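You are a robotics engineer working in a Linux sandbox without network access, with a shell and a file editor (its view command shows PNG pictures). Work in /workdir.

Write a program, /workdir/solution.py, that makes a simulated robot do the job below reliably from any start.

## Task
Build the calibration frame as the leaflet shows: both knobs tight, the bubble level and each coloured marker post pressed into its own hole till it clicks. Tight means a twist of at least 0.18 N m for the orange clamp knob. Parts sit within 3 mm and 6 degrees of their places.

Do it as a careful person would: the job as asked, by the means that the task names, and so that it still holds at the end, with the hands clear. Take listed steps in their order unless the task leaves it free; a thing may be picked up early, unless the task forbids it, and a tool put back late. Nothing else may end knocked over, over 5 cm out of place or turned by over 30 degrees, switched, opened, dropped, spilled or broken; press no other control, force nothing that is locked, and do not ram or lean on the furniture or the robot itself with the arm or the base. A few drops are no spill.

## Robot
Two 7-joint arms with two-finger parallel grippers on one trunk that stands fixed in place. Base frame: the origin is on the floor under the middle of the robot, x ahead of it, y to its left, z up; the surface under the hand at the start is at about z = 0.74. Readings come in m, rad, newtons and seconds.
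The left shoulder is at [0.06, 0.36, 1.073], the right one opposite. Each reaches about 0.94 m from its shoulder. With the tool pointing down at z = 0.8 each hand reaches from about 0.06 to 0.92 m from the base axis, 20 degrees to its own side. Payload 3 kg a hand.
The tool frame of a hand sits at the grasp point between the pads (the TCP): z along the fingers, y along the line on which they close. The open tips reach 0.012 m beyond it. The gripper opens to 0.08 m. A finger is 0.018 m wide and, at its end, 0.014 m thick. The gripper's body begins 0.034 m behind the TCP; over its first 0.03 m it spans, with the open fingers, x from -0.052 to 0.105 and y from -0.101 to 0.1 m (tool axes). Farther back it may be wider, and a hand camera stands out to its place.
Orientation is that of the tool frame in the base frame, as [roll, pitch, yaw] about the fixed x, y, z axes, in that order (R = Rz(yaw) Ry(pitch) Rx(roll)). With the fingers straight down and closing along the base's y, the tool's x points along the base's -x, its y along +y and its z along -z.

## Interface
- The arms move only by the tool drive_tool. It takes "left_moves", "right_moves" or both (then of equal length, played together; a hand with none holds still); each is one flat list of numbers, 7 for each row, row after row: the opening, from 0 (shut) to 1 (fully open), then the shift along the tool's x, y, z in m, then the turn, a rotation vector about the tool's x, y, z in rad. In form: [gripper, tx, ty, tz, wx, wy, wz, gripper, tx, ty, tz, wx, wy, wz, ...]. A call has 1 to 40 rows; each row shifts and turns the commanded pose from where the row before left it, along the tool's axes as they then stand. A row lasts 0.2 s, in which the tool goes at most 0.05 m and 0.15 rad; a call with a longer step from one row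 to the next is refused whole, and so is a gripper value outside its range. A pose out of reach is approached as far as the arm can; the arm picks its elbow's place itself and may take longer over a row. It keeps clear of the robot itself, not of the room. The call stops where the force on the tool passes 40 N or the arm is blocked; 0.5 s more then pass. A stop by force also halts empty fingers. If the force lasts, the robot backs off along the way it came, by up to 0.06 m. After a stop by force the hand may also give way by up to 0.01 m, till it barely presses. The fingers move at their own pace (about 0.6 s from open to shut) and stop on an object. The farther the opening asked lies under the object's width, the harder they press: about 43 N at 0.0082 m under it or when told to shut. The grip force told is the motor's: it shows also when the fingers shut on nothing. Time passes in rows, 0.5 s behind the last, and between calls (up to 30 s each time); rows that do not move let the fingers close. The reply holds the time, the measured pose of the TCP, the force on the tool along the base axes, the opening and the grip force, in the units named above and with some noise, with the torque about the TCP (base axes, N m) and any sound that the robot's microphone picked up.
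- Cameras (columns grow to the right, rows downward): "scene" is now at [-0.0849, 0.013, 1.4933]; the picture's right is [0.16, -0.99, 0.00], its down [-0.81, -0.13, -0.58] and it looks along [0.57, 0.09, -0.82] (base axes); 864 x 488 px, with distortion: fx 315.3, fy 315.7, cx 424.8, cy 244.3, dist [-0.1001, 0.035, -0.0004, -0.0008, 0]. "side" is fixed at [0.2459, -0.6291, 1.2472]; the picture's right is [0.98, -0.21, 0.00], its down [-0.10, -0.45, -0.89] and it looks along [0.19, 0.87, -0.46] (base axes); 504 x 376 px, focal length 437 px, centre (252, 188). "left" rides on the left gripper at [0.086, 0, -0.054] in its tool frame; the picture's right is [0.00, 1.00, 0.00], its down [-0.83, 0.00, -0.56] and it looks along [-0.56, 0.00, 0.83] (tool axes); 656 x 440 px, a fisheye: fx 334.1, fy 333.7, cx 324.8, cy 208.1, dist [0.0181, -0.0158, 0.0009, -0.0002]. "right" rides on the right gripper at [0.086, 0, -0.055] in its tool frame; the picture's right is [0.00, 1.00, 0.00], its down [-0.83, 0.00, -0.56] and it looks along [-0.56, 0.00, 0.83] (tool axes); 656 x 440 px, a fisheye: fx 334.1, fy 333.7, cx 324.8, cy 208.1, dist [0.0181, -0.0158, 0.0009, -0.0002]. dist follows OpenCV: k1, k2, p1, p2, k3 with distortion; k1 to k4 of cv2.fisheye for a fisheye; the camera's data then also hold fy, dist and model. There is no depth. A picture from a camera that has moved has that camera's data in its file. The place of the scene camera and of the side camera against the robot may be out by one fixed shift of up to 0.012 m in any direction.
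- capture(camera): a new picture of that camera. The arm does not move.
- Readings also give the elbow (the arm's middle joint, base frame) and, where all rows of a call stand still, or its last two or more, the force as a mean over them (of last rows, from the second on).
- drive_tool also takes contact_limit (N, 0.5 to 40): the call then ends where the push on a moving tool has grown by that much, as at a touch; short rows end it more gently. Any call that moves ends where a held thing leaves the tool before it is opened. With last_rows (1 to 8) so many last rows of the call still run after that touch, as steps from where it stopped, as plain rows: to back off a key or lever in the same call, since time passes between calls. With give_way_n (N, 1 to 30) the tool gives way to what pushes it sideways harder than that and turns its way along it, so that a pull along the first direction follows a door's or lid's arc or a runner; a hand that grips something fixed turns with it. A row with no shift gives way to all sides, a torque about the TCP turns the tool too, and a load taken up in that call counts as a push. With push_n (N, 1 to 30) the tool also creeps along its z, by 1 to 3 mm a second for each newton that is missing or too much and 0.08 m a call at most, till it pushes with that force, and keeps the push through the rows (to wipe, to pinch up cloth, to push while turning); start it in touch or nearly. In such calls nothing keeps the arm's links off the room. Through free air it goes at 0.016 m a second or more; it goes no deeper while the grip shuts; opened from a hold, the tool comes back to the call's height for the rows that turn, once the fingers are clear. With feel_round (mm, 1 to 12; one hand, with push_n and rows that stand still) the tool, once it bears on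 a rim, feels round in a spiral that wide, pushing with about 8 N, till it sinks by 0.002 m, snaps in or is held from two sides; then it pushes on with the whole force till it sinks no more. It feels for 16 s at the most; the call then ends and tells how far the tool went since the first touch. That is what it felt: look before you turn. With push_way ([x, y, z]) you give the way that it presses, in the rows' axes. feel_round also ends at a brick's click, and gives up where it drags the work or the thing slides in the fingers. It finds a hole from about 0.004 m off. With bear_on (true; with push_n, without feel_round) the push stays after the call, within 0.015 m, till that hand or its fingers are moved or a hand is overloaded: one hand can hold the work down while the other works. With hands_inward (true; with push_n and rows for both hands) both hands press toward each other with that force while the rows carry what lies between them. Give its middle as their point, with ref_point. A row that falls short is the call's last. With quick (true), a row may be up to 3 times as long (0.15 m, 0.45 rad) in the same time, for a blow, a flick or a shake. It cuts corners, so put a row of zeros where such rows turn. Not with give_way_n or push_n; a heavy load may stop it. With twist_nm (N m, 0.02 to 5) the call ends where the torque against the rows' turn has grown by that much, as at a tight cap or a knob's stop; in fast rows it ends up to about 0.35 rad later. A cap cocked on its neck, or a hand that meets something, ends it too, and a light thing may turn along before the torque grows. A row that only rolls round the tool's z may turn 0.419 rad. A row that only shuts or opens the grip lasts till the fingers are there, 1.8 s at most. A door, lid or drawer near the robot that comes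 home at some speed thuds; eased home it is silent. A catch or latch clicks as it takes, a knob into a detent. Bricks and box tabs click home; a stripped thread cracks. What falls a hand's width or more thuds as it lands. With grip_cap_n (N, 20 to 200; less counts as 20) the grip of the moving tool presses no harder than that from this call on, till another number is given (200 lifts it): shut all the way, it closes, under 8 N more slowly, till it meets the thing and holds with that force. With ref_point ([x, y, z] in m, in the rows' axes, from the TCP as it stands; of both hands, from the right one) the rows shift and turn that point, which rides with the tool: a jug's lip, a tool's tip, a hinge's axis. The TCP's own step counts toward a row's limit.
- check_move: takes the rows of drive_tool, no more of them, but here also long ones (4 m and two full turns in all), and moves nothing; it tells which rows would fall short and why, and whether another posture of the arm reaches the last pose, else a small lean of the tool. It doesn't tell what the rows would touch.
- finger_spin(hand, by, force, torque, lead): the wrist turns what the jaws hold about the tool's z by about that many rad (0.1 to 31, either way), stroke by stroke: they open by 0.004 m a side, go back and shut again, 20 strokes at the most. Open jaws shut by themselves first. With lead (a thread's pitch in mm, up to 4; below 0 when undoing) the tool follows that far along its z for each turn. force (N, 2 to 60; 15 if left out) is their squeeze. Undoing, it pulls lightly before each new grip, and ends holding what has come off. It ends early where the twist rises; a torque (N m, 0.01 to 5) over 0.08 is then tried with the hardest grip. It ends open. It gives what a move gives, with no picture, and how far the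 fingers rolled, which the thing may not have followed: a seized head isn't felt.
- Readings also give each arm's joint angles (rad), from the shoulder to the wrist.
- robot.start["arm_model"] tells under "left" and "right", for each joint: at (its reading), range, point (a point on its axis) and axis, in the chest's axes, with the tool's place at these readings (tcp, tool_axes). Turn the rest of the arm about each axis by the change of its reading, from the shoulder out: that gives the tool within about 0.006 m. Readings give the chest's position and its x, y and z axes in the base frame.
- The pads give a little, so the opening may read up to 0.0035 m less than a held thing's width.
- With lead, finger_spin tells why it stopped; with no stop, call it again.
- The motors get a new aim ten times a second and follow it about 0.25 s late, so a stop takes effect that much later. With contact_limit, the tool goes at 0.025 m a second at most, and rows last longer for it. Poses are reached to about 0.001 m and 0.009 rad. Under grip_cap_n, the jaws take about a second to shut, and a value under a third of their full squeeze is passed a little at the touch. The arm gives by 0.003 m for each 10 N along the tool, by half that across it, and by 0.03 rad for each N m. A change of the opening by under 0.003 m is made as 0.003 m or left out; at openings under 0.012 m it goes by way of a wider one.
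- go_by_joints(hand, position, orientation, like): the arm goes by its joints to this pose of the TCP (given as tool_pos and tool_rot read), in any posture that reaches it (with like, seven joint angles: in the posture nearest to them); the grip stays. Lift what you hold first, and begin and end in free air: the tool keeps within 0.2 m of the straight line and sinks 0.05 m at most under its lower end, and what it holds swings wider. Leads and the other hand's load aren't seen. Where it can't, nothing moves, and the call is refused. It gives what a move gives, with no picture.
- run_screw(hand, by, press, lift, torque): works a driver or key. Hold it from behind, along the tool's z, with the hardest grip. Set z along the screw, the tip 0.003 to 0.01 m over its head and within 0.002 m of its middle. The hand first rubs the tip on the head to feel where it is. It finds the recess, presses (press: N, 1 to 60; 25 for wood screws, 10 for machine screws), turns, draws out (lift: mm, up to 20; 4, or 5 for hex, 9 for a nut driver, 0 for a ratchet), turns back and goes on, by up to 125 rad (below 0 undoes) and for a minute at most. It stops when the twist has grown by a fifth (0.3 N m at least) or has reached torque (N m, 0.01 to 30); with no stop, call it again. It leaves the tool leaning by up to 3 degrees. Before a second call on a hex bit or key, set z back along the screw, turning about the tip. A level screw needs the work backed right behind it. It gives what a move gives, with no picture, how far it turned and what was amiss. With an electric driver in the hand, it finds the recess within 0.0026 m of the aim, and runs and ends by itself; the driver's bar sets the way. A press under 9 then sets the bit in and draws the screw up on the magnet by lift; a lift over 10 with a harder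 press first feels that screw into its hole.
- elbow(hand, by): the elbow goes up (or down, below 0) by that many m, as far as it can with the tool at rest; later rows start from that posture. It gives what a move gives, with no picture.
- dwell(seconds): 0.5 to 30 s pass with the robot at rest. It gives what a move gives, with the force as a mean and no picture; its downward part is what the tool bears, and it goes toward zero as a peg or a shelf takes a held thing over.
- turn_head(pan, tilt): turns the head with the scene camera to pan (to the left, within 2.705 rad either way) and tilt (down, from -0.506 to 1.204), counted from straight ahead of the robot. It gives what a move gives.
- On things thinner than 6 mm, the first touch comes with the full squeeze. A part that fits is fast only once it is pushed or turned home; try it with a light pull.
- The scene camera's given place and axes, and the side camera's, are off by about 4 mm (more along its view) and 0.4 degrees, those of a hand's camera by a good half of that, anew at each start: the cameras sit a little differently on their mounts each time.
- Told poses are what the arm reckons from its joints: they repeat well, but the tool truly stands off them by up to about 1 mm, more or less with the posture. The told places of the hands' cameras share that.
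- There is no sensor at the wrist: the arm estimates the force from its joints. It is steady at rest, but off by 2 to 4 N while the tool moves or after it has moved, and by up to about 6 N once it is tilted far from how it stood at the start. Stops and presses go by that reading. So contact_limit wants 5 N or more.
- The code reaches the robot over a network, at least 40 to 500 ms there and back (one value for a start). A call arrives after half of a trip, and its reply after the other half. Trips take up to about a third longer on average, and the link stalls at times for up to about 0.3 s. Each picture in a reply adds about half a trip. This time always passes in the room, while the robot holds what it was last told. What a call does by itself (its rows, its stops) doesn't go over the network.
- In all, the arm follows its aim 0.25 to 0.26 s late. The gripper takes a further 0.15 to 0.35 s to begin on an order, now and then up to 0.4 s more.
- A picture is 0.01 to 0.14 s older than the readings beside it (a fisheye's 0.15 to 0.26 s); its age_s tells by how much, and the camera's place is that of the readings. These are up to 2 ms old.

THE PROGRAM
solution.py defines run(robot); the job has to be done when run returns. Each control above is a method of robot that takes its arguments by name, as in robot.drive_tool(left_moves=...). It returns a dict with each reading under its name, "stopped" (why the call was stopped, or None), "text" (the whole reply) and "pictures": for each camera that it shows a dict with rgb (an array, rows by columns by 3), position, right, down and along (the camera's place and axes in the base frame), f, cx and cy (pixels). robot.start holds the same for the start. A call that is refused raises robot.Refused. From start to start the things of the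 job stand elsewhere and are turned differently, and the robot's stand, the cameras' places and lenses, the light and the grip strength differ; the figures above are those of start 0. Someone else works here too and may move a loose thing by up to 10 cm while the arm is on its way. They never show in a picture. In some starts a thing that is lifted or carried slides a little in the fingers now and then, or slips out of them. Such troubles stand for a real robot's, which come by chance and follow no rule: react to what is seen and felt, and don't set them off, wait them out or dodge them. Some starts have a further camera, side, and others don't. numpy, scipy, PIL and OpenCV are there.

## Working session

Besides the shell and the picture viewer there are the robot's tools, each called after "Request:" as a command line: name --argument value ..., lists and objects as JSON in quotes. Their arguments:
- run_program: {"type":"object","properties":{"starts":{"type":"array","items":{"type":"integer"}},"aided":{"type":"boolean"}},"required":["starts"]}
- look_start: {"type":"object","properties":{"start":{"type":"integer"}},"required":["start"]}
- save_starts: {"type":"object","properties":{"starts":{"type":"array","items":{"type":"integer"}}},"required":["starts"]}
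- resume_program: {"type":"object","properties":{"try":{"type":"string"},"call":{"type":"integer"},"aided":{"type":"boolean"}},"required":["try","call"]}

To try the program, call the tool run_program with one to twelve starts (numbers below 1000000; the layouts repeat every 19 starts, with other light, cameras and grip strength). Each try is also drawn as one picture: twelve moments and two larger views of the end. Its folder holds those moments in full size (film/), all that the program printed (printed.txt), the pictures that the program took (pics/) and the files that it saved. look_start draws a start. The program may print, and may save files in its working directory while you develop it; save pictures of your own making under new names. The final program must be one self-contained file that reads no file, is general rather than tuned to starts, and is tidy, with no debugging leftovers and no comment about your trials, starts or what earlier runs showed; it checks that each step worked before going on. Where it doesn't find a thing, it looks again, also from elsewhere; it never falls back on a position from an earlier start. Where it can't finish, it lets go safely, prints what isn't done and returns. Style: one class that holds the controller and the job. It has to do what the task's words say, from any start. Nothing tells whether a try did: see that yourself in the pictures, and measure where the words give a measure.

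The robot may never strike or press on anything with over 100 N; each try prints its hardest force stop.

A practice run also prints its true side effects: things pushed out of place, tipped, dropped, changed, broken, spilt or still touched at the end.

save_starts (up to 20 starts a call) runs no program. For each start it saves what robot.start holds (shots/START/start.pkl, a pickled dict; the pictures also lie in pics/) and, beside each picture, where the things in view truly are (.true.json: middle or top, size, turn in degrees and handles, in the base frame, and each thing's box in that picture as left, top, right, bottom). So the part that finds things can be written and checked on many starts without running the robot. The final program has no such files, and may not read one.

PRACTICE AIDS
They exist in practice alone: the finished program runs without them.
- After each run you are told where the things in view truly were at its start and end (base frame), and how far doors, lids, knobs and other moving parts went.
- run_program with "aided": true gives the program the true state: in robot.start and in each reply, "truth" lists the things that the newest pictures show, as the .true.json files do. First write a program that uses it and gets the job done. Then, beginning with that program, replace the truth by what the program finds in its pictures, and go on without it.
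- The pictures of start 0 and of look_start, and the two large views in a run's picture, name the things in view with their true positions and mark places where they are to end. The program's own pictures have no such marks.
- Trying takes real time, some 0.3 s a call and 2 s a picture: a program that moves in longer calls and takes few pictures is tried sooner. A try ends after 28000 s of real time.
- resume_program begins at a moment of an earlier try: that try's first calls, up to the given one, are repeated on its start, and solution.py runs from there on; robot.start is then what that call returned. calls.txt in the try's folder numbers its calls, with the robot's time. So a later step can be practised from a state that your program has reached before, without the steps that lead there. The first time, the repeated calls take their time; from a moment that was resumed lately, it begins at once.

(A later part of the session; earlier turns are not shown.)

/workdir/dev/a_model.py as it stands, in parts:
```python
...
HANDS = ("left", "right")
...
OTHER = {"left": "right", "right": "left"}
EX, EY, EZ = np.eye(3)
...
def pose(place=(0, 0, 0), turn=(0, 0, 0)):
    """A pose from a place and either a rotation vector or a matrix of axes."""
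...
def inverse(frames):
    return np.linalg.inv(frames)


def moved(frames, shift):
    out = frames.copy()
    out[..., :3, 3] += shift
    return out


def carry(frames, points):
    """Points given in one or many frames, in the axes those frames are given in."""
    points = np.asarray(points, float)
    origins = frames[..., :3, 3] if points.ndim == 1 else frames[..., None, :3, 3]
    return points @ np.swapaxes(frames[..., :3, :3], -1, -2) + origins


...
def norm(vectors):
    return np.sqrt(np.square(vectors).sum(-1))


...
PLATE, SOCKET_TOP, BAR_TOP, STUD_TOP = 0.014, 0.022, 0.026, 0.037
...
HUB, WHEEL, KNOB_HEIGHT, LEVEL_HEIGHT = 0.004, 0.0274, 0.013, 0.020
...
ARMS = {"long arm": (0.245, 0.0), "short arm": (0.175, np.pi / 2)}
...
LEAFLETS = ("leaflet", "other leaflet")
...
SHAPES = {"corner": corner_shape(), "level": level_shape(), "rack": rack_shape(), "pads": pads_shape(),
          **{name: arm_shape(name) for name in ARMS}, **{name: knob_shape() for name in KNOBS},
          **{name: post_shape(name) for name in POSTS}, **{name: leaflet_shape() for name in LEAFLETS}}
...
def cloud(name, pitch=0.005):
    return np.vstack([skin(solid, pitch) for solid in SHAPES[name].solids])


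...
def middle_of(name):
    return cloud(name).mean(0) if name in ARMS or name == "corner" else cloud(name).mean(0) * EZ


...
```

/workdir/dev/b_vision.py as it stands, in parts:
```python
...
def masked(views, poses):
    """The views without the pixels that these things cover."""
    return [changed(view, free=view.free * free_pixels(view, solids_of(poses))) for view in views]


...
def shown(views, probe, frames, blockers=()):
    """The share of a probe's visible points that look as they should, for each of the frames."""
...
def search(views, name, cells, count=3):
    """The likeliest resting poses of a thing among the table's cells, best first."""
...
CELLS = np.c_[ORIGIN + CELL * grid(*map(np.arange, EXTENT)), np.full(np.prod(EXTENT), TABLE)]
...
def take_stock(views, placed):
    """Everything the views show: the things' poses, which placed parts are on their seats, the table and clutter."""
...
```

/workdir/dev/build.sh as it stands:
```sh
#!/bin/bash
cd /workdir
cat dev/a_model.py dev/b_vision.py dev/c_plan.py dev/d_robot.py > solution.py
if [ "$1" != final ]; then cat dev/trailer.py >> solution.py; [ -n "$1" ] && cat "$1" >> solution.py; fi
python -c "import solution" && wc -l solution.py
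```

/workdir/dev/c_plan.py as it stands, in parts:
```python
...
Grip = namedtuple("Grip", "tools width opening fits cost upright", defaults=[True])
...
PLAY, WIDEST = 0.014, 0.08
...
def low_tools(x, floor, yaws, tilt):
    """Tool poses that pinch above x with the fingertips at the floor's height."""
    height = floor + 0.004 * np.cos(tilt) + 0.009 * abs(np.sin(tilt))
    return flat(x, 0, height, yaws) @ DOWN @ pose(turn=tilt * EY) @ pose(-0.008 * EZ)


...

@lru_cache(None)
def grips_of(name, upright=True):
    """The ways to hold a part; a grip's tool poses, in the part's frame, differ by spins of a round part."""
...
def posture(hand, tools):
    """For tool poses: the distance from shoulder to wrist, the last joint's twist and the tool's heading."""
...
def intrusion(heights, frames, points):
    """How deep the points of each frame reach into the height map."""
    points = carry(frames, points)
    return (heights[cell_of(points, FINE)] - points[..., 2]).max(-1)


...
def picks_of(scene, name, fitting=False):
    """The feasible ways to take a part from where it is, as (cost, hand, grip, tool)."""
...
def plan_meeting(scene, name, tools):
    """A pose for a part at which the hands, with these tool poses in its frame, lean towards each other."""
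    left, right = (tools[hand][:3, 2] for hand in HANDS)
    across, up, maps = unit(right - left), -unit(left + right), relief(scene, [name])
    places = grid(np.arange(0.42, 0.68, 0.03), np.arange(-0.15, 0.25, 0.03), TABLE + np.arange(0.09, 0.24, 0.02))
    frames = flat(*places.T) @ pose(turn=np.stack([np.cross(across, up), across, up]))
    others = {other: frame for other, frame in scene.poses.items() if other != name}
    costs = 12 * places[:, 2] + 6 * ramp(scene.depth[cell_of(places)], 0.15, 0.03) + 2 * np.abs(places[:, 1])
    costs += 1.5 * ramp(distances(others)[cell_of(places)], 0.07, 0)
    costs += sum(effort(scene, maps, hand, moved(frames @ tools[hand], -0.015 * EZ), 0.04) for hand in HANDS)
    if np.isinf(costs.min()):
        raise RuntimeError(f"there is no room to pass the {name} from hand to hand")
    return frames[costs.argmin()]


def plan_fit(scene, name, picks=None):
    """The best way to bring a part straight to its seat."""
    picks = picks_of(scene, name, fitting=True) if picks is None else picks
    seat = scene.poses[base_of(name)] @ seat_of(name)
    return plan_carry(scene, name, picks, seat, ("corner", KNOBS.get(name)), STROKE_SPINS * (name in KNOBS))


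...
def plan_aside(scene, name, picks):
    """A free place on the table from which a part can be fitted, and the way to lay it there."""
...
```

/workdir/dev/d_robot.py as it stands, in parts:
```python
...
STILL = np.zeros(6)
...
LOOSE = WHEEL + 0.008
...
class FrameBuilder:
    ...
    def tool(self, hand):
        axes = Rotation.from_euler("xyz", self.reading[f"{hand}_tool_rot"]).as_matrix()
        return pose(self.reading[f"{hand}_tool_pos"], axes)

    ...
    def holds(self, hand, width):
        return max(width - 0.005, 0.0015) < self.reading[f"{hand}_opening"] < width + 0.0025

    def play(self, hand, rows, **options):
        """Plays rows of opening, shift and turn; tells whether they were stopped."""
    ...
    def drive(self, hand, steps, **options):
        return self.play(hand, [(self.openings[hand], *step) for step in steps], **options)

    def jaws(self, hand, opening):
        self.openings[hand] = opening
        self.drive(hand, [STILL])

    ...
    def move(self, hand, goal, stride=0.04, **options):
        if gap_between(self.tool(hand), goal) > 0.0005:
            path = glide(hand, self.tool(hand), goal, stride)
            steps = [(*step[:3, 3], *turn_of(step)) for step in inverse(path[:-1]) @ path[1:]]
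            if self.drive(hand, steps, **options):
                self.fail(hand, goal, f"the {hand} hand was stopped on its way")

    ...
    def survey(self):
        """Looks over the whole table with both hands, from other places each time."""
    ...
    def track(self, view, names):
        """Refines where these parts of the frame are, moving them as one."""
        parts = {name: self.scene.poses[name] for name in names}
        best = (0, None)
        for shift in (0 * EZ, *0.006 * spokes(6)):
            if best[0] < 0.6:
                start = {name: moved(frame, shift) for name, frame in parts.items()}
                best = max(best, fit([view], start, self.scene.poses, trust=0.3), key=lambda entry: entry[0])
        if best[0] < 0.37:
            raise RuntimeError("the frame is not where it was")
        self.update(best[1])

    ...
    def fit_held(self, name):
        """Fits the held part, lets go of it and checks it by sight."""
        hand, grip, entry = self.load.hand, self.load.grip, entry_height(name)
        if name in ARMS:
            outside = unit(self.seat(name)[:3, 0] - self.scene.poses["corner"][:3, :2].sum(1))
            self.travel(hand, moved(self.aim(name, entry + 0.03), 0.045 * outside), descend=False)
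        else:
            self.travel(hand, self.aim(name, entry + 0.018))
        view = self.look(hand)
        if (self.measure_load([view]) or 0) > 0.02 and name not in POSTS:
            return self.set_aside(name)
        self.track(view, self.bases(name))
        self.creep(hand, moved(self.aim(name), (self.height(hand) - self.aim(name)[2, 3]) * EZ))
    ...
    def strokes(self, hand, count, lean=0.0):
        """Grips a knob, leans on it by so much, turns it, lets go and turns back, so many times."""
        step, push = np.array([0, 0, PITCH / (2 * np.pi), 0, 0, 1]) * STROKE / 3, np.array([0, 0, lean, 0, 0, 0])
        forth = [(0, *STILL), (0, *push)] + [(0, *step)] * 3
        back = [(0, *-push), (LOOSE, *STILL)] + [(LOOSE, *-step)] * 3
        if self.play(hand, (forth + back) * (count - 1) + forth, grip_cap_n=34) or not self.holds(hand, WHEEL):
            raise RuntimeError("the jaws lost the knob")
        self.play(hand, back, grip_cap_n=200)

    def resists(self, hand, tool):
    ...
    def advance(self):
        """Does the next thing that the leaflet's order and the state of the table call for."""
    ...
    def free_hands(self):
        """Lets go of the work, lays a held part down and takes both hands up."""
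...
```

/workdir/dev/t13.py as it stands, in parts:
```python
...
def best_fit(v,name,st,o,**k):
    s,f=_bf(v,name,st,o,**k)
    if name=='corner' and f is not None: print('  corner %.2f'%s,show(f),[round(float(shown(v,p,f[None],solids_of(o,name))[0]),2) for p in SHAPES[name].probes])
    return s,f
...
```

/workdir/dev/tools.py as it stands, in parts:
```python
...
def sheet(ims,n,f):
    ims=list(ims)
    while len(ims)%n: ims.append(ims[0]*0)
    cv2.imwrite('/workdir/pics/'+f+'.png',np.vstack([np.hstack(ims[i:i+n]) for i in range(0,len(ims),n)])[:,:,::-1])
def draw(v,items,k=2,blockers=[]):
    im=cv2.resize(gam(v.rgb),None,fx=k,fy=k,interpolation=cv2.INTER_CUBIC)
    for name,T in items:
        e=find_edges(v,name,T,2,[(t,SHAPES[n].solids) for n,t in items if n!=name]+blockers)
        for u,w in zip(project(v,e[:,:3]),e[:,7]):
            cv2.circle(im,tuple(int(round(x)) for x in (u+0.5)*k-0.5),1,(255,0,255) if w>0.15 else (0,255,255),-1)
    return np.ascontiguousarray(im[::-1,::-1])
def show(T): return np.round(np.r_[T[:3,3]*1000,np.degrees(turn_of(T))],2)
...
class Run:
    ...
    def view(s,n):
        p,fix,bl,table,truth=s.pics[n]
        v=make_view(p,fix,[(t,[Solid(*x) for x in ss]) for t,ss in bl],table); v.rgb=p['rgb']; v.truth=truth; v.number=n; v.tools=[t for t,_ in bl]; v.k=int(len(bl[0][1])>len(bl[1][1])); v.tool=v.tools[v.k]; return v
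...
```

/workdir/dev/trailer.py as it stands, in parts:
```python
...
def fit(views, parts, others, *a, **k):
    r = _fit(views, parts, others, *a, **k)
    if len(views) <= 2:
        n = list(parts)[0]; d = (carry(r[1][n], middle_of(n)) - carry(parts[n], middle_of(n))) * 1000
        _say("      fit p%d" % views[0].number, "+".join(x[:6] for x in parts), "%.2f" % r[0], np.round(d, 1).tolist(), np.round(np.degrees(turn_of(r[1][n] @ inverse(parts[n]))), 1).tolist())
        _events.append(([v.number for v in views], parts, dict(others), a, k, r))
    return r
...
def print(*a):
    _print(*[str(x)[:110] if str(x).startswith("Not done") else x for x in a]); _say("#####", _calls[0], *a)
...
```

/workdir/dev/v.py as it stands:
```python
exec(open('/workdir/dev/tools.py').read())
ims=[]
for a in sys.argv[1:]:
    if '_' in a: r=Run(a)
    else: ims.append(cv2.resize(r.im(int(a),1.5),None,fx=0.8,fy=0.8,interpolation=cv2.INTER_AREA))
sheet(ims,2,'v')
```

View /workdir/pics/v.png

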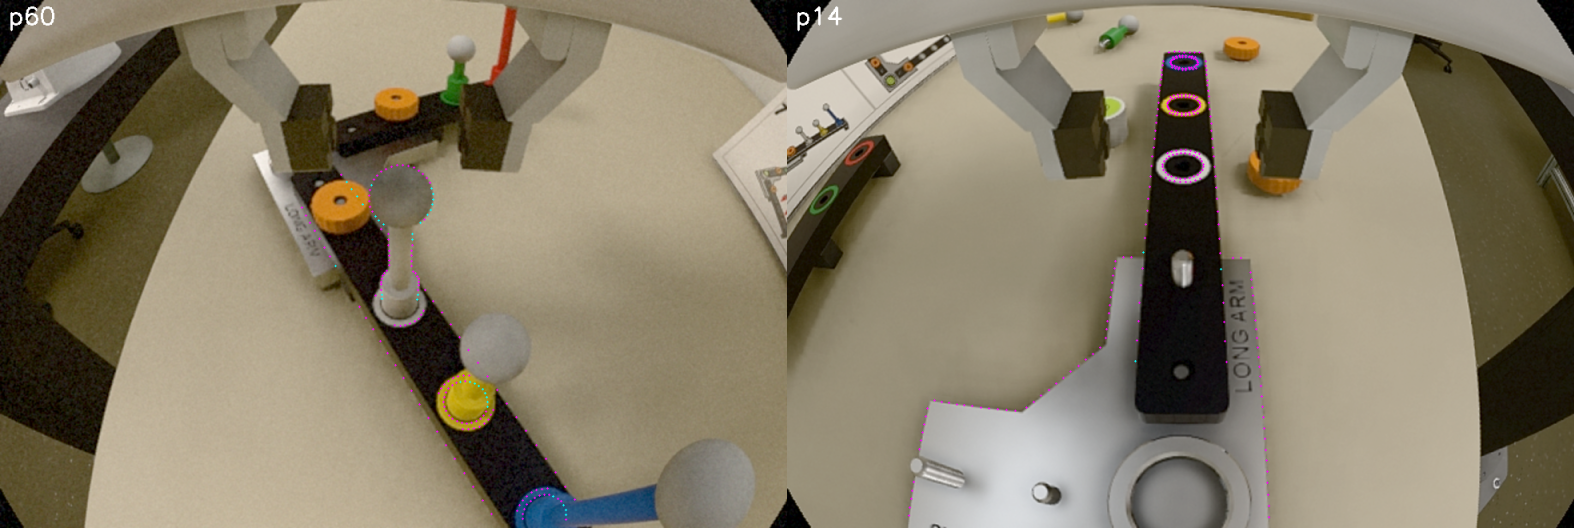

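```bash
cd /workdir; python - <<'E'
import re
def sub(f,a,b):
    s=open(f).read(); assert s.count(a)==1,(f,a,s.count(a)); open(f,'w').write(s.replace(a,b))
c='dev/c_plan.py'; d='dev/d_robot.py'
sub(c,'''@lru_cache(None)
def grips_of(''','''def side_grips(name):
    """An arm on its side is taken far from its holes, where the other hand will take it over; that may be at a foot."""
    low = 0.0 if ARMS[name][0] < 0.19 else PLATE
    return [Grip(inverse(rest) @ moved(low_tools(0.168, 0.005, [yaw], away * tilt), carry(rest, (low + BAR_TOP) / 2 * EZ) * EY),
                 BAR_TOP - low, BAR_TOP - low + PLAY, True, 1 + tilt, False)
            for rest in SHAPES[name].rests[1:] for yaw, away in ((0, 1), (np.pi, -1)) for tilt in (0, 0.26, 0.52)]


@lru_cache(None)
def grips_of(''')
sub(c,'''    if name in ARMS:
        return [Grip(low_tools(x, PLATE''','''    if name in ARMS and not upright:
        return side_grips(name)
    if name in ARMS:
        return [Grip(low_tools(x, PLATE''')
sub(c,'''np.stack([np.cross(across, up), across, up]))
''','''np.stack([np.cross(across, up), across, up])) @ pose(-middle_of(name) * EX)
''')
sub(d,'''                best = max(best, fit([view], start, self.scene.poses, trust=0.3), key=lambda entry: entry[0])
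''','''                score, poses = fit([view], start, self.scene.poses, trust=0.3)
                best = max(best, (score - 15 * norm(shift), poses), key=lambda entry: entry[0])
''')
sub(d,'''        if self.play(hand, (forth + back) * (count - 1) + forth, grip_cap_n=34) or not self.holds(hand, WHEEL):
            raise RuntimeError("the jaws lost the knob")
        self.play(hand, back, grip_cap_n=200)
''','''        start = self.tool(hand)
        stopped = self.play(hand, (forth + back) * (count - 1) + forth + back[:1], grip_cap_n=34)
        if not (stopped or self.holds(hand, WHEEL)):
            raise RuntimeError("the jaws lost the knob")
        self.jaws(hand, LOOSE, grip_cap_n=200)
        self.move(hand, start)
''')
sub(d,'''    def jaws(self, hand, opening):
        self.openings[hand] = opening
        self.drive(hand, [STILL])''','''    def jaws(self, hand, opening, **options):
        self.openings[hand] = opening
        self.drive(hand, [STILL], **options)''')
E
python - <<'E'
exec(open('/workdir/dev/tools.py').read())
for n in ARMS:
    for g in grips_of(n,False): print(n,g.tools[0][:3,3].round(4),'z',g.tools[0][:3,2].round(2),'x',g.tools[0][:3,0].round(2),g.width)
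r=Run('033_start13'); sc=SimpleNamespace(**r.scene); sc.site=sc.poses['corner']
for p in picks_of(sc,'long arm'): print(round(p[0],2),p[1],p[3][:3,2].round(2),p[3][:3,0].round(2))
plan=plan_fit(sc,'long arm'); print(plan.cost,plan.picker,plan.placer)
if not np.isfinite(plan.cost):
    plan,spot=plan_aside(sc,'long arm',list(picks_of(sc,'long arm'))); print(plan.cost,plan.picker,plan.placer,show(spot))
for n in ARMS:
  for giver in HANDS:
    for g in grips_of(n,False):
        tools={giver:g.tools[0],OTHER[giver]:grips_of(n)[0].tools[0]}
        try:
            m=plan_meeting(sc,n,tools); print(n,giver,m[:3,3].round(2),[np.round(posture(h,m@tools[h])[:2],2) for h in HANDS])
        except RuntimeError as e: print(n,giver,e)
E
```

```text
long arm [ 0.168 -0.004  0.02 ] z [ 0.  1. -0.] x [-1.  0.  0.] 0.011999999999999999
long arm [ 0.1701 -0.0059  0.02  ] z [-0.26  0.97 -0.  ] x [-0.97 -0.26  0.  ] 0.011999999999999999
long arm [ 0.172  -0.0069  0.02  ] z [-0.5   0.87 -0.  ] x [-0.87 -0.5   0.  ] 0.011999999999999999
long arm [ 0.168 -0.004  0.02 ] z [ 0.  1. -0.] x [ 1. -0. -0.] 0.011999999999999999
long arm [ 0.1701 -0.0059  0.02  ] z [-0.26  0.97 -0.  ] x [ 0.97  0.26 -0.  ] 0.011999999999999999
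long arm [ 0.172  -0.0069  0.02  ] z [-0.5   0.87  0.  ] x [ 0.87  0.5  -0.  ] 0.011999999999999999
long arm [0.168 0.004 0.02 ] z [ 0. -1. -0.] x [-1.  0.  0.] 0.011999999999999999
long arm [0.1701 0.0059 0.02  ] z [-0.26 -0.97 -0.  ] x [-0.97  0.26  0.  ] 0.011999999999999999
long arm [0.172  0.0069 0.02  ] z [-0.5  -0.87 -0.  ] x [-0.87  0.5   0.  ] 0.011999999999999999
long arm [0.168 0.004 0.02 ] z [ 0. -1. -0.] x [ 1. -0.  0.] 0.011999999999999999
long arm [0.1701 0.0059 0.02  ] z [-0.26 -0.97 -0.  ] x [ 0.97 -0.26  0.  ] 0.011999999999999999
long arm [0.172  0.0069 0.02  ] z [-0.5  -0.87 -0.  ] x [ 0.87 -0.5   0.  ] 0.011999999999999999
short arm [ 0.168 -0.004  0.013] z [ 0.  1. -0.] x [-1.  0.  0.] 0.026
short arm [ 0.1701 -0.0059  0.013 ] z [-0.26  0.97 -0.  ] x [-0.97 -0.26  0.  ] 0.026
short arm [ 0.172  -0.0069  0.013 ] z [-0.5   0.87 -0.  ] x [-0.87 -0.5   0.  ] 0.026
short arm [ 0.168 -0.004  0.013] z [ 0.  1. -0.] x [ 1. -0. -0.] 0.026
short arm [ 0.1701 -0.0059  0.013 ] z [-0.26  0.97 -0.  ] x [ 0.97  0.26 -0.  ] 0.026
short arm [ 0.172  -0.0069  0.013 ] z [-0.5   0.87  0.  ] x [ 0.87  0.5  -0.  ] 0.026
short arm [0.168 0.004 0.013] z [ 0. -1. -0.] x [-1.  0.  0.] 0.026
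short arm [0.1701 0.0059 0.013 ] z [-0.26 -0.97 -0.  ] x [-0.97  0.26  0.  ] 0.026
short arm [0.172  0.0069 0.013 ] z [-0.5  -0.87 -0.  ] x [-0.87  0.5   0.  ] 0.026
short arm [0.168 0.004 0.013] z [ 0. -1. -0.] x [ 1. -0.  0.] 0.026
short arm [0.1701 0.0059 0.013 ] z [-0.26 -0.97 -0.  ] x [ 0.97 -0.26  0.  ] 0.026
short arm [0.172  0.0069 0.013 ] z [-0.5  -0.87 -0.  ] x [ 0.87 -0.5   0.  ] 0.026
1.81 left [ 0.  1. -0.] [-1.  0.  0.]
2.09 left [-0.26  0.97 -0.  ] [-0.97 -0.26  0.  ]
2.39 left [-0.5   0.87 -0.  ] [-0.87 -0.5   0.  ]
1.0 left [ 0.  1. -0.] [ 1. -0. -0.]
2.76 left [-0.26  0.97 -0.  ] [ 0.97  0.26 -0.  ]
inf None None
5.655964091654838 left right [ 760. -340.  740.    0.    0.  180.]
long arm left [0.77 0.09 0.85] [array([ 0.48, -2.18]), array([0.61, 2.05])]
long arm left [0.74 0.06 0.8 ] [array([ 0.45, -2.18]), array([0.59, 1.79])]
long arm left [0.72 0.04 0.78] [array([ 0.45, -2.19]), array([0.58, 1.53])]
long arm left [0.77 0.09 0.85] [array([0.48, 0.96]), array([0.61, 2.05])]
long arm left [0.74 0.06 0.8 ] [array([0.45, 0.96]), array([0.59, 1.79])]
long arm left [0.72 0.04 0.78] [array([0.45, 0.95]), array([0.58, 1.53])]
long arm left [0.49 0.09 0.83] [array([0.53, 0.94]), array([ 0.51, -1.16])]
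long arm left [0.49 0.06 0.8 ] [array([0.53, 0.94]), array([ 0.51, -0.89])]
long arm left [0.51 0.04 0.78] [array([0.53, 0.93]), array([ 0.51, -0.61])]
long arm left [0.49 0.09 0.83] [array([ 0.53, -2.2 ]), array([ 0.51, -1.16])]
long arm left [0.49 0.06 0.8 ] [array([ 0.53, -2.21]), array([ 0.51, -0.89])]
long arm left [0.51 0.04 0.78] [array([ 0.53, -2.21]), array([ 0.51, -0.61])]
long arm right [0.49 0.09 0.83] [array([0.44, 0.93]), array([ 0.6 , -1.14])]
long arm right [0.49 0.12 0.8 ] [array([0.44, 0.65]), array([ 0.6 , -1.14])]
long arm right [0.51 0.14 0.78] [array([0.45, 0.38]), array([ 0.59, -1.13])]
long arm right [0.49 0.09 0.83] [array([0.44, 0.93]), array([0.6, 2. ])]
long arm right [0.49 0.12 0.8 ] [array([0.44, 0.65]), array([0.6 , 2.01])]
long arm right [0.51 0.14 0.78] [array([0.45, 0.38]), array([0.59, 2.01])]
long arm right [0.77 0.09 0.83] [array([ 0.56, -2.24]), array([0.55, 1.97])]
long arm right [0.77 0.12 0.8 ] [array([ 0.56, -1.99]), array([0.55, 1.97])]
long arm right [0.75 0.14 0.78] [array([ 0.55, -1.74]), array([0.55, 1.98])]
long arm right [0.77 0.09 0.83] [array([ 0.56, -2.24]), array([ 0.55, -1.18])]
long arm right [0.77 0.12 0.8 ] [array([ 0.56, -1.99]), array([ 0.55, -1.17])]
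long arm right [0.75 0.14 0.78] [array([ 0.55, -1.74]), array([ 0.55, -1.16])]
short arm left [0.74 0.09 0.83] [array([ 0.45, -2.18]), array([0.59, 2.03])]
short arm left [0.73 0.07 0.81] [array([ 0.44, -2.2 ]), array([0.59, 1.78])]
short arm left [0.72 0.05 0.79] [array([ 0.45, -2.21]), array([0.58, 1.52])]
short arm left [0.74 0.09 0.83] [array([0.45, 0.96]), array([0.59, 2.03])]
short arm left [0.73 0.07 0.81] [array([0.44, 0.95]), array([0.59, 1.78])]
short arm left [0.72 0.05 0.79] [array([0.45, 0.93]), array([0.58, 1.52])]
short arm left [0.52 0.09 0.83] [array([0.56, 0.93]), array([ 0.54, -1.14])]
short arm left [0.53 0.07 0.81] [array([0.56, 0.92]), array([ 0.54, -0.87])]
short arm left [0.54 0.05 0.79] [array([0.55, 0.9 ]), array([ 0.54, -0.61])]
short arm left [0.52 0.09 0.83] [array([ 0.56, -2.21]), array([ 0.54, -1.14])]
short arm left [0.53 0.07 0.81] [array([ 0.56, -2.23]), array([ 0.54, -0.87])]
short arm left [0.54 0.05 0.79] [array([ 0.55, -2.24]), array([ 0.54, -0.61])]
short arm right [0.52 0.09 0.83] [array([0.47, 0.92]), array([ 0.63, -1.12])]
short arm right [0.53 0.11 0.81] [array([0.47, 0.65]), array([ 0.62, -1.11])]
short arm right [0.54 0.13 0.79] [array([0.48, 0.39]), array([ 0.61, -1.1 ])]
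short arm right [0.52 0.09 0.85] [array([0.47, 0.92]), array([0.63, 2.02])]
short arm right [0.53 0.14 0.81] [array([0.47, 0.61]), array([0.63, 2.  ])]
short arm right [0.54 0.13 0.79] [array([0.48, 0.39]), array([0.61, 2.04])]
short arm right [0.74 0.09 0.83] [array([ 0.53, -2.23]), array([0.53, 1.95])]
short arm right [0.73 0.11 0.81] [array([ 0.53, -1.98]), array([0.52, 1.97])]
short arm right [0.72 0.13 0.79] [array([ 0.52, -1.73]), array([0.52, 1.98])]
short arm right [0.74 0.09 0.83] [array([ 0.53, -2.23]), array([ 0.53, -1.19])]
short arm right [0.73 0.11 0.81] [array([ 0.53, -1.98]), array([ 0.52, -1.18])]
short arm right [0.72 0.13 0.79] [array([ 0.52, -1.73]), array([ 0.52, -1.16])]
```

```bash
cd /workdir; python - <<'E'
def sub(f,a,b):
    s=open(f).read(); assert s.count(a)==1,(f,a,s.count(a)); open(f,'w').write(s.replace(a,b))
sub('dev/c_plan.py','''    if np.isinf(costs.min()):
        raise RuntimeError(f"there is no room to pass''','''    costs[intrusion(maps[1], frames, cloud(name, 0.02)) > -0.015] = np.inf
    if np.isinf(costs.min()):
        raise RuntimeError(f"there is no room to pass''')
E
cat > dev/m_arm.py <<'E'
def _main(b):
    b.survey()
    for _ in range(6):
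        try:
            b.advance()
        except RuntimeError as e:
            print(e); b.free_hands(); b.survey()
        if "long arm" in b.scene.fitted: break
E
dev/build.sh dev/m_arm.py
```

```text
1831 solution.py
```

Request:
resume_program --try "033_start13" --call 75 --aided true

```text
start 13: the program ran to its end; ended at 466 s after 129 calls; force stops 0; side effects: cf long is still touched; picture: runs/034_start13/film.png
truly, at the start (base frame, m): steel corner piece middle [0.596, 0.149, 0.758], turned -162.0 degrees; long frame arm middle [0.69, 0.429, 0.753], turned 173.0 degrees; short frame arm middle [0.603, 0.348, 0.753], turned 176.0 degrees; orange clamp knob middle [0.556, 0.035, 0.746], turned 131.0 degrees; orange clamp knob middle [0.63, -0.04, 0.746], turned -28.0 degrees; bubble level middle [0.673, 0.019, 0.75], turned -30.0 degrees; yellow marker post middle [0.831, -0.182, 0.748], turned 55.0 degrees; red marker post middle [0.597, -0.18, 0.791], turned 180.0 degrees; green marker post middle [0.644, -0.243, 0.748], turned -167.0 degrees; blue marker post middle [0.693, -0.18, 0.797], turned 180.0 degrees; white marker post middle [0.741, -0.18, 0.785], turned 180.0 degrees; calibration frame leaflet middle [0.842, 0.09, 0.873], turned -98.0 degrees; white spacer middle [0.545, -0.475, 0.753], turned -90.0 degrees
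truly, at the end (base frame, m): steel corner piece middle [0.542, 0.214, 0.758], turned -60.0 degrees; long frame arm middle [0.659, 0.071, 0.848], turned 0.0 degrees; short frame arm middle [0.603, 0.348, 0.753], turned 176.0 degrees; orange clamp knob middle [0.556, 0.035, 0.746], turned 131.0 degrees; orange clamp knob middle [0.63, -0.04, 0.746], turned -28.0 degrees; bubble level middle [0.673, 0.019, 0.75], turned -30.0 degrees; yellow marker post middle [0.831, -0.182, 0.748], turned 55.0 degrees; red marker post middle [0.597, -0.18, 0.791], turned 180.0 degrees; green marker post middle [0.644, -0.243, 0.748], turned -167.0 degrees; blue marker post middle [0.693, -0.18, 0.797], turned 180.0 degrees; white marker post middle [0.741, -0.18, 0.785], turned 180.0 degrees; calibration frame leaflet middle [0.842, 0.09, 0.873], turned -98.0 degrees
the corner is not to be seen
the long arm is not held as it should be
 line 1697, in free_hands
    self.set_aside(self.load.name)
    ~~~~~~~~~~~~~~^^^^^^^^^^^^^^^^
  File "solution.py", line 1756, in new
    try: r = old(self, *a, **k)
             ~~~^^^^^^^^^^^^^^^
  File "solution.py", line 1499, in set_aside
    return self.take(part, plan) and self.put_down(spot, plan)
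           ~~~~~~~~~^^^^^^^^^^^^
  File "solution.py", line 1756, in new
    try: r = old(self, *a, **k)
             ~~~^^^^^^^^^^^^^^^
  File "solution.py", line 1426, in take
    self.hand_over()
    ~~~~~~~~~~~~~~^^
  File "solution.py", line 1756, in new
    try: r = old(self, *a, **k)
             ~~~^^^^^^^^^^^^^^^
  File "solution.py", line 1456, in hand_over
    tool = self.present(taker, hold, grip.opening)
  File "solution.py", line 1446, in present
    raise RuntimeError(f"the {load.name} is not held as it should be")
RuntimeError: the long arm is not held as it should be

calls 129 pics 28 sim 466 real 303 cpu 88 asides 5
```

```bash
cd /workdir; cut -c1-190 runs/034_start13/log.txt | head -50; python dev/v.py 034_start13 22 23 24 25
```

```text
0 166s survey()
##### 37 the corner is not to be seen
37 240s free_hands()
39 272s survey()
75 340s set_aside(long arm)
75 340s  take(long arm,plan(7.2 left right w0.011999999999999999))
      fit p20 long a 0.45 [0.6, 0.4, 0.0] [-0.0, 0.0, -0.1]
      fit p20 long a 0.45 [0.6, 0.4, 0.0] [-0.0, 0.0, -0.1]
      fit p20 long a 0.40 [0.1, 2.0, 0.0] [-0.0, 0.0, -1.6]
      fit p20 long a 0.46 [-0.7, -3.1, 0.0] [-0.0, 0.0, -1.2]
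      fit p20 long a 0.48 [-0.5, -2.1, 0.0] [-0.0, 0.0, 1.9]
      fit p21 long a 0.48 [0.9, 0.1, 0.0] [-0.0, -0.0, -0.1]
      fit p21 long a 0.48 [0.9, 0.1, 0.0] [-0.0, -0.0, -0.1]
      fit p21 long a 0.54 [-0.2, -3.8, 0.0] [0.0, -0.0, 0.9]
      fit p21 long a 0.53 [-0.2, -3.8, 0.0] [0.0, -0.0, 4.0]
      fit p21 long a 0.52 [-0.2, -4.1, 0.0] [0.0, -0.0, -0.6]
82 380s set_aside(long arm)
82 380s  take(long arm,plan(7.1 left right w0.011999999999999999))
      fit p22 long a 0.43 [2.3, 0.3, 0.0] [-0.0, 0.0, 0.1]
      fit p22 long a 0.43 [2.3, 0.3, 0.0] [-0.0, 0.0, 0.1]
      fit p22 long a 0.52 [-0.9, -2.6, 0.0] [0.0, 0.0, 1.2]
      fit p22 long a 0.50 [-0.4, -5.2, 0.0] [-0.0, 0.0, -1.8]
      fit p22 long a 0.40 [-0.7, 3.9, -0.0] [-0.0, -0.0, -0.9]
86 386s set_aside(long arm)
86 386s  take(long arm,plan(7.1 left right w0.011999999999999999))
      fit p23 long a 0.42 [-0.0, -0.2, 0.0] [0.0, 0.0, 0.0]
      fit p23 long a 0.42 [-0.0, -0.2, 0.0] [0.0, 0.0, 0.0]
      fit p23 long a 0.26 [-0.1, -0.7, -0.0] [-0.0, 0.0, -2.3]
      fit p23 long a 0.22 [0.1, -0.7, -0.0] [-0.0, 0.0, 0.9]
      fit p23 long a 0.27 [-0.0, -0.4, 0.0] [-0.0, -0.0, -2.4]
94    lower(left,0.7570,0.0050) -> -0.0001  z=16.9 F=[-1.0, -0.7, 0.2] o=26.2 g=0.2
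96   close_on(left,<[692.0, 402.5, 757.0] y178 t0>,.) -> None  z=17.0 F=[-0.5, 0.0, 0.6] o=11.8 g=25.0
97 404s   hand_over()
      held p24 long arm 0.12 [-0.3, -0.9, 0.3] [-0.0, 0.1, -0.0]
109    measure_load(.,.) -> None 
##### 111 the long arm is not held as it should be
111 434s free_hands()
116 444s  set_aside(long arm)
116 444s   take(long arm,plan(4.6 left right w0.011999999999999999))
116 444s    hand_over()
      held p26 long arm 0.12 [-0.2, -0.4, 0.4] [-0.0, 0.2, 0.1]
127     measure_load(.,.) -> None 
##### 129  line 1697, in free_hands
    self.set_aside(self.load.name)
    ~~~~~~~~~~~~~~^^^^^^^^^^^^^^^^
  File "solution.py", line 1756, in new
    try: r = old(self, *a, **k)
             ~~~^^^^^^^^^^^^^^^
  File "solution.py", line 1499, in set_aside
    return self.take(part, plan) and self.put_down(spot, plan)
```

View /workdir/pics/v.png

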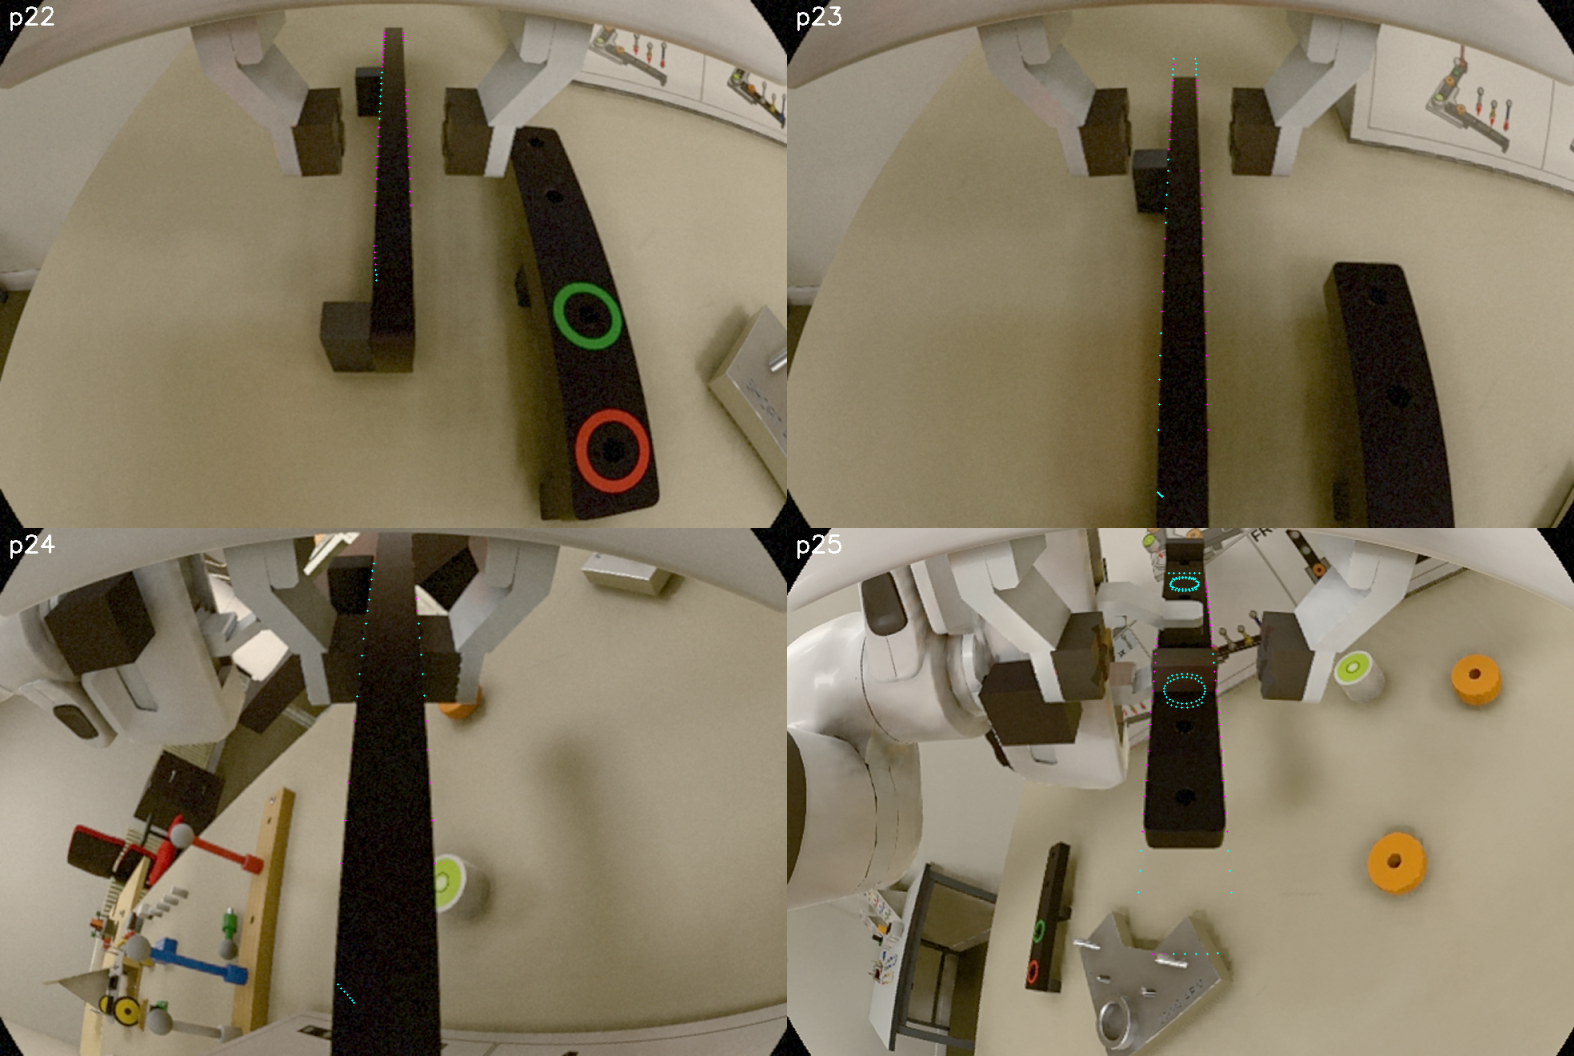

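```bash
cd /workdir; cat dev/t13.py; python - <<'E'
exec(open('dev/tools.py').read())
r=Run('034_start13'); vs=[r.view(n) for n in range(10)]
sc=take_stock(vs,set()); print({n:show(T)[:3] for n,T in sc.poses.items()})
print(r.fixes)
for k,v in enumerate(vs): v.eye=v.eye@r.fixes[HANDS[v.k]]
sc=take_stock(vs,set()); print({n:show(T)[:3] for n,T in sc.poses.items()})
C=r.scene['poses']['corner']
print(show(C),fit(vs,{'corner':C},{})[0],[shown(vs,p,C[None]) for p in SHAPES['corner'].probes])
print([(show(f),best_fit(vs,'corner',[f],{})[0]) for f in search(vs,'corner',CELLS[(sc.depth.ravel()>0)])])
sheet([cv2.resize(draw(v,[('corner',C)],1),None,fx=.6,fy=.6,interpolation=cv2.INTER_AREA) for v in vs],4,'v')
E
```

```text
exec(open('/workdir/dev/tools.py').read())
import resource,time
r=Run(sys.argv[1]); n=int(sys.argv[2]); fitted=list(PARTS[:int(sys.argv[3])])
vs=[r.view(k) for k in range(n,n+10)]; print('rss',resource.getrusage(0).ru_maxrss//1024)
_sf=seated_fit
def seated_fit(v,name,seat,o):
    s,f=_sf(v,name,seat,o); print('  seat',name,'%.2f'%s,(1000*(f-seat)[:3,3]).round(1),[round(float(shown(v,p,f[None],solids_of(o,name))[0]),2) for p in SHAPES[name].probes]); return s,f
_bf=best_fit
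def best_fit(v,name,st,o,**k):
    s,f=_bf(v,name,st,o,**k)
    if name=='corner' and f is not None: print('  corner %.2f'%s,show(f),[round(float(shown(v,p,f[None],solids_of(o,name))[0]),2) for p in SHAPES[name].probes])
    return s,f
t=time.time(); sc=take_stock(vs,fitted); print(sc.fitted,[p for p in ('corner','rack',*PARTS) if p not in sc.poses],'%.1fs'%(time.time()-t),'rss',resource.getrusage(0).ru_maxrss//1024)
sheet([cv2.resize(draw(v,list(sc.poses.items()),1.5),None,fx=0.54,fy=0.54,interpolation=cv2.INTER_AREA) for v in vs[:9]],3,'v')
{'leaflet': array([ 856.59, -801.76,  740.11]), 'other leaflet': array([748.68, 102.75, 740.25]), 'rack': array([ 642.64, -179.22,  739.87]), 'corner': array([497.57, 226.06, 739.3 ]), 'red post': array([ 595.48, -179.07,  744.24]), 'white post': array([ 740.4 , -180.32,  744.57]), 'blue post': array([ 692.7 , -179.48,  744.27]), 'long arm': array([822.47, 417.96, 752.76]), 'short arm': array([699.24, 342.7 , 739.68]), 'first knob': array([627.48, -38.6 , 739.77]), 'second knob': array([553.37,  35.92, 739.76]), 'level': array([670.45,  20.7 , 739.92]), 'green post': array([ 615.23, -250.65,  746.73]), 'yellow post': array([ 848.75, -153.71,  746.81])}
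{'left': array([[ 1.    , -0.0007,  0.0016, -0.0016],
       [ 0.0007,  1.    ,  0.0031,  0.0016],
       [-0.0016, -0.0031,  1.    ,  0.001 ],
       [ 0.    ,  0.    ,  0.    ,  1.    ]]), 'right': array([[ 1.    ,  0.0013,  0.0018, -0.0013],
       [-0.0013,  1.    , -0.0023,  0.0023],
       [-0.0018,  0.0023,  1.    ,  0.0027],
       [ 0.    ,  0.    ,  0.    ,  1.    ]])}
{'leaflet': array([ 858.48, -802.52,  740.15]), 'other leaflet': array([ 856.21, -799.69,  740.22]), 'rack': array([ 644.  , -180.01,  740.39]), 'red post': array([ 596.49, -180.08,  744.83]), 'white post': array([ 739.98, -180.34,  745.13]), 'blue post': array([ 692.55, -180.21,  744.68]), 'long arm': array([825.25, 417.2 , 752.62]), 'short arm': array([702.08, 341.79, 739.75]), 'first knob': array([629.42, -39.61, 739.85]), 'second knob': array([555.51,  34.72, 739.83]), 'level': array([672.32,  19.47, 740.05]), 'green post': array([ 616.8 , -252.43,  746.94]), 'yellow post': array([ 848.81, -152.9 ,  746.92])}
[500.62 224.8  739.42   0.01  -0.02 -59.99] 0.8246331810951233 [array([0.8478], dtype=float32), array([0.9763], dtype=float32)]
[(array([500.04, 227.8 , 740.  ,   0.  ,   0.  , -62.06]), np.float64(0.8288058638572693)), (array([791.17,  63.59, 740.  ,   0.  ,   0.  , 148.11]), np.float64(0.15738754089615772)), (array([801.35, 161.54, 740.  ,   0.  ,   0.  , 123.76]), np.float64(0.23837008598607146))]
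```

View /workdir/pics/v.png

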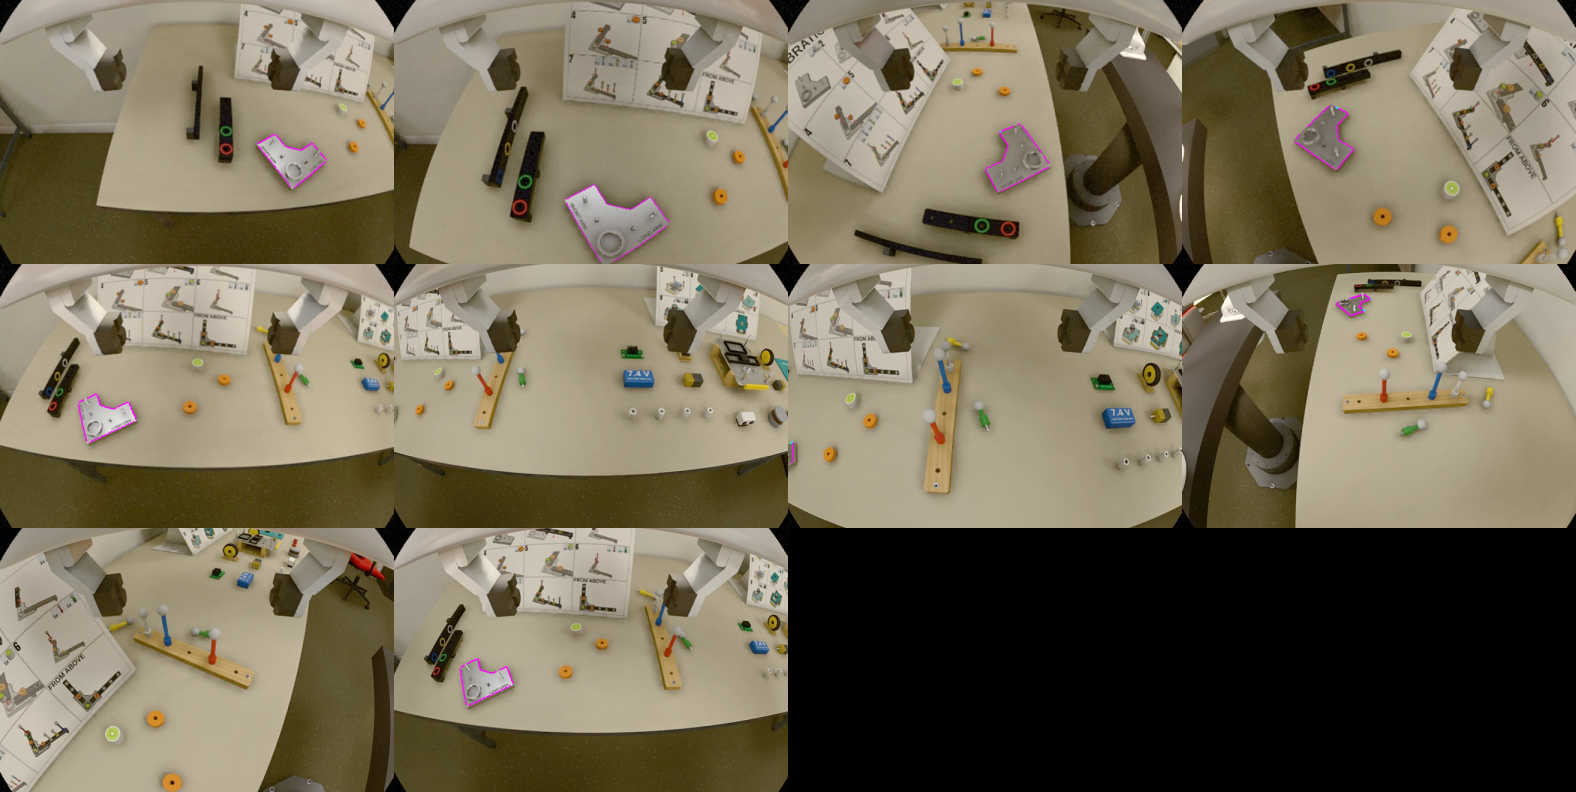

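```bash
cd /workdir; python - <<'E'
exec(open('dev/tools.py').read())
for tag,n0 in (('034_start13',0),('034_start13',10),('033_start13',0),('033_start4',0),('033_start12',0),('033_start14',0),('033_start15',0),('033_start16',0),('033_start1',0),('033_start8',0)):
    r=Run(tag); vs=[r.view(n) for n in range(n0,n0+10)]
    if n0==0:
        for k,v in enumerate(vs): v.eye=v.eye@r.fixes[HANDS[v.k]]
    others={}; print(tag,n0)
    for name in LEAFLETS:
        c=search(masked(vs,others),name,CELLS[np.abs(CELLS[:,0]-0.8)<0.22]); res=[best_fit(vs,name,[f],others) for f in c]
        print('  ',[(round(float(s),2),show(f)[:2].round()) for s,f in res])
        s,f=max(res,key=lambda e:e[0]); others[name]=f
E
```

```text
034_start13 0
   [(0.85, array([748., 102.])), (0.93, array([ 858., -803.])), (0.93, array([ 859., -803.]))]
   [(0.85, array([748., 102.])), (0.85, array([748., 102.])), (0.92, array([ 856., -800.]))]
034_start13 10
   [(0.89, array([747., 104.])), (0.86, array([ 857., -800.])), (0.41, array([738.,  33.]))]
   [(0.86, array([ 857., -800.])), (0.86, array([ 856., -799.])), (0.17, array([ 652., -837.]))]
033_start13 0
   [(0.85, array([748., 102.])), (0.88, array([ 858., -800.])), (0.88, array([ 859., -802.]))]
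   [(0.85, array([748., 102.])), (0.85, array([748., 102.])), (0.47, array([ 853., -789.]))]
033_start4 0
   [(0.96, array([881., -94.])), (0.42, array([ 857., -843.])), (0.19, array([ 805., -840.]))]
   [(0.94, array([881., -92.])), (0.42, array([ 856., -842.])), (0.19, array([ 805., -840.]))]
033_start12 0
   [(0.96, array([737., 249.])), (0.91, array([ 760., -753.])), (0.52, array([ 762., -821.]))]
   [(0.91, array([ 760., -754.])), (0.91, array([ 760., -753.])), (0.54, array([ 762., -822.]))]
033_start14 0
   [(0.91, array([853., 162.])), (0.92, array([ 858., -800.])), (0.92, array([ 858., -800.]))]
   [(0.9, array([854., 162.])), (0.91, array([ 855., -806.])), (0.33, array([856., 280.]))]
033_start15 0
   [(0.85, array([778.,  71.])), (0.85, array([778.,  71.])), (0.78, array([ 757., -752.]))]
   [(0.78, array([ 757., -752.])), (0.54, array([1036., -355.])), (0.55, array([1034., -355.]))]
033_start16 0
   [(0.91, array([803.,  22.])), (0.92, array([ 809., -803.])), (0.48, array([ 810., -840.]))]
   [(0.91, array([803.,  22.])), (0.2, array([801., -36.])), (0.08, array([806., 137.]))]
033_start1 0
   [(0.81, array([843., -55.])), (0.24, array([ 849., -120.])), (0.19, array([831.,  56.]))]
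   [(0.84, array([844., -59.])), (0.35, array([ 810., -847.])), (0.11, array([ 790., -859.]))]
033_start8 0
   [(0.92, array([751., 139.])), (0.9, array([ 810., -808.])), (0.43, array([ 811., -859.]))]
   [(0.9, array([ 810., -808.])), (0.43, array([ 811., -859.])), (0.36, array([ 809., -754.]))]
```

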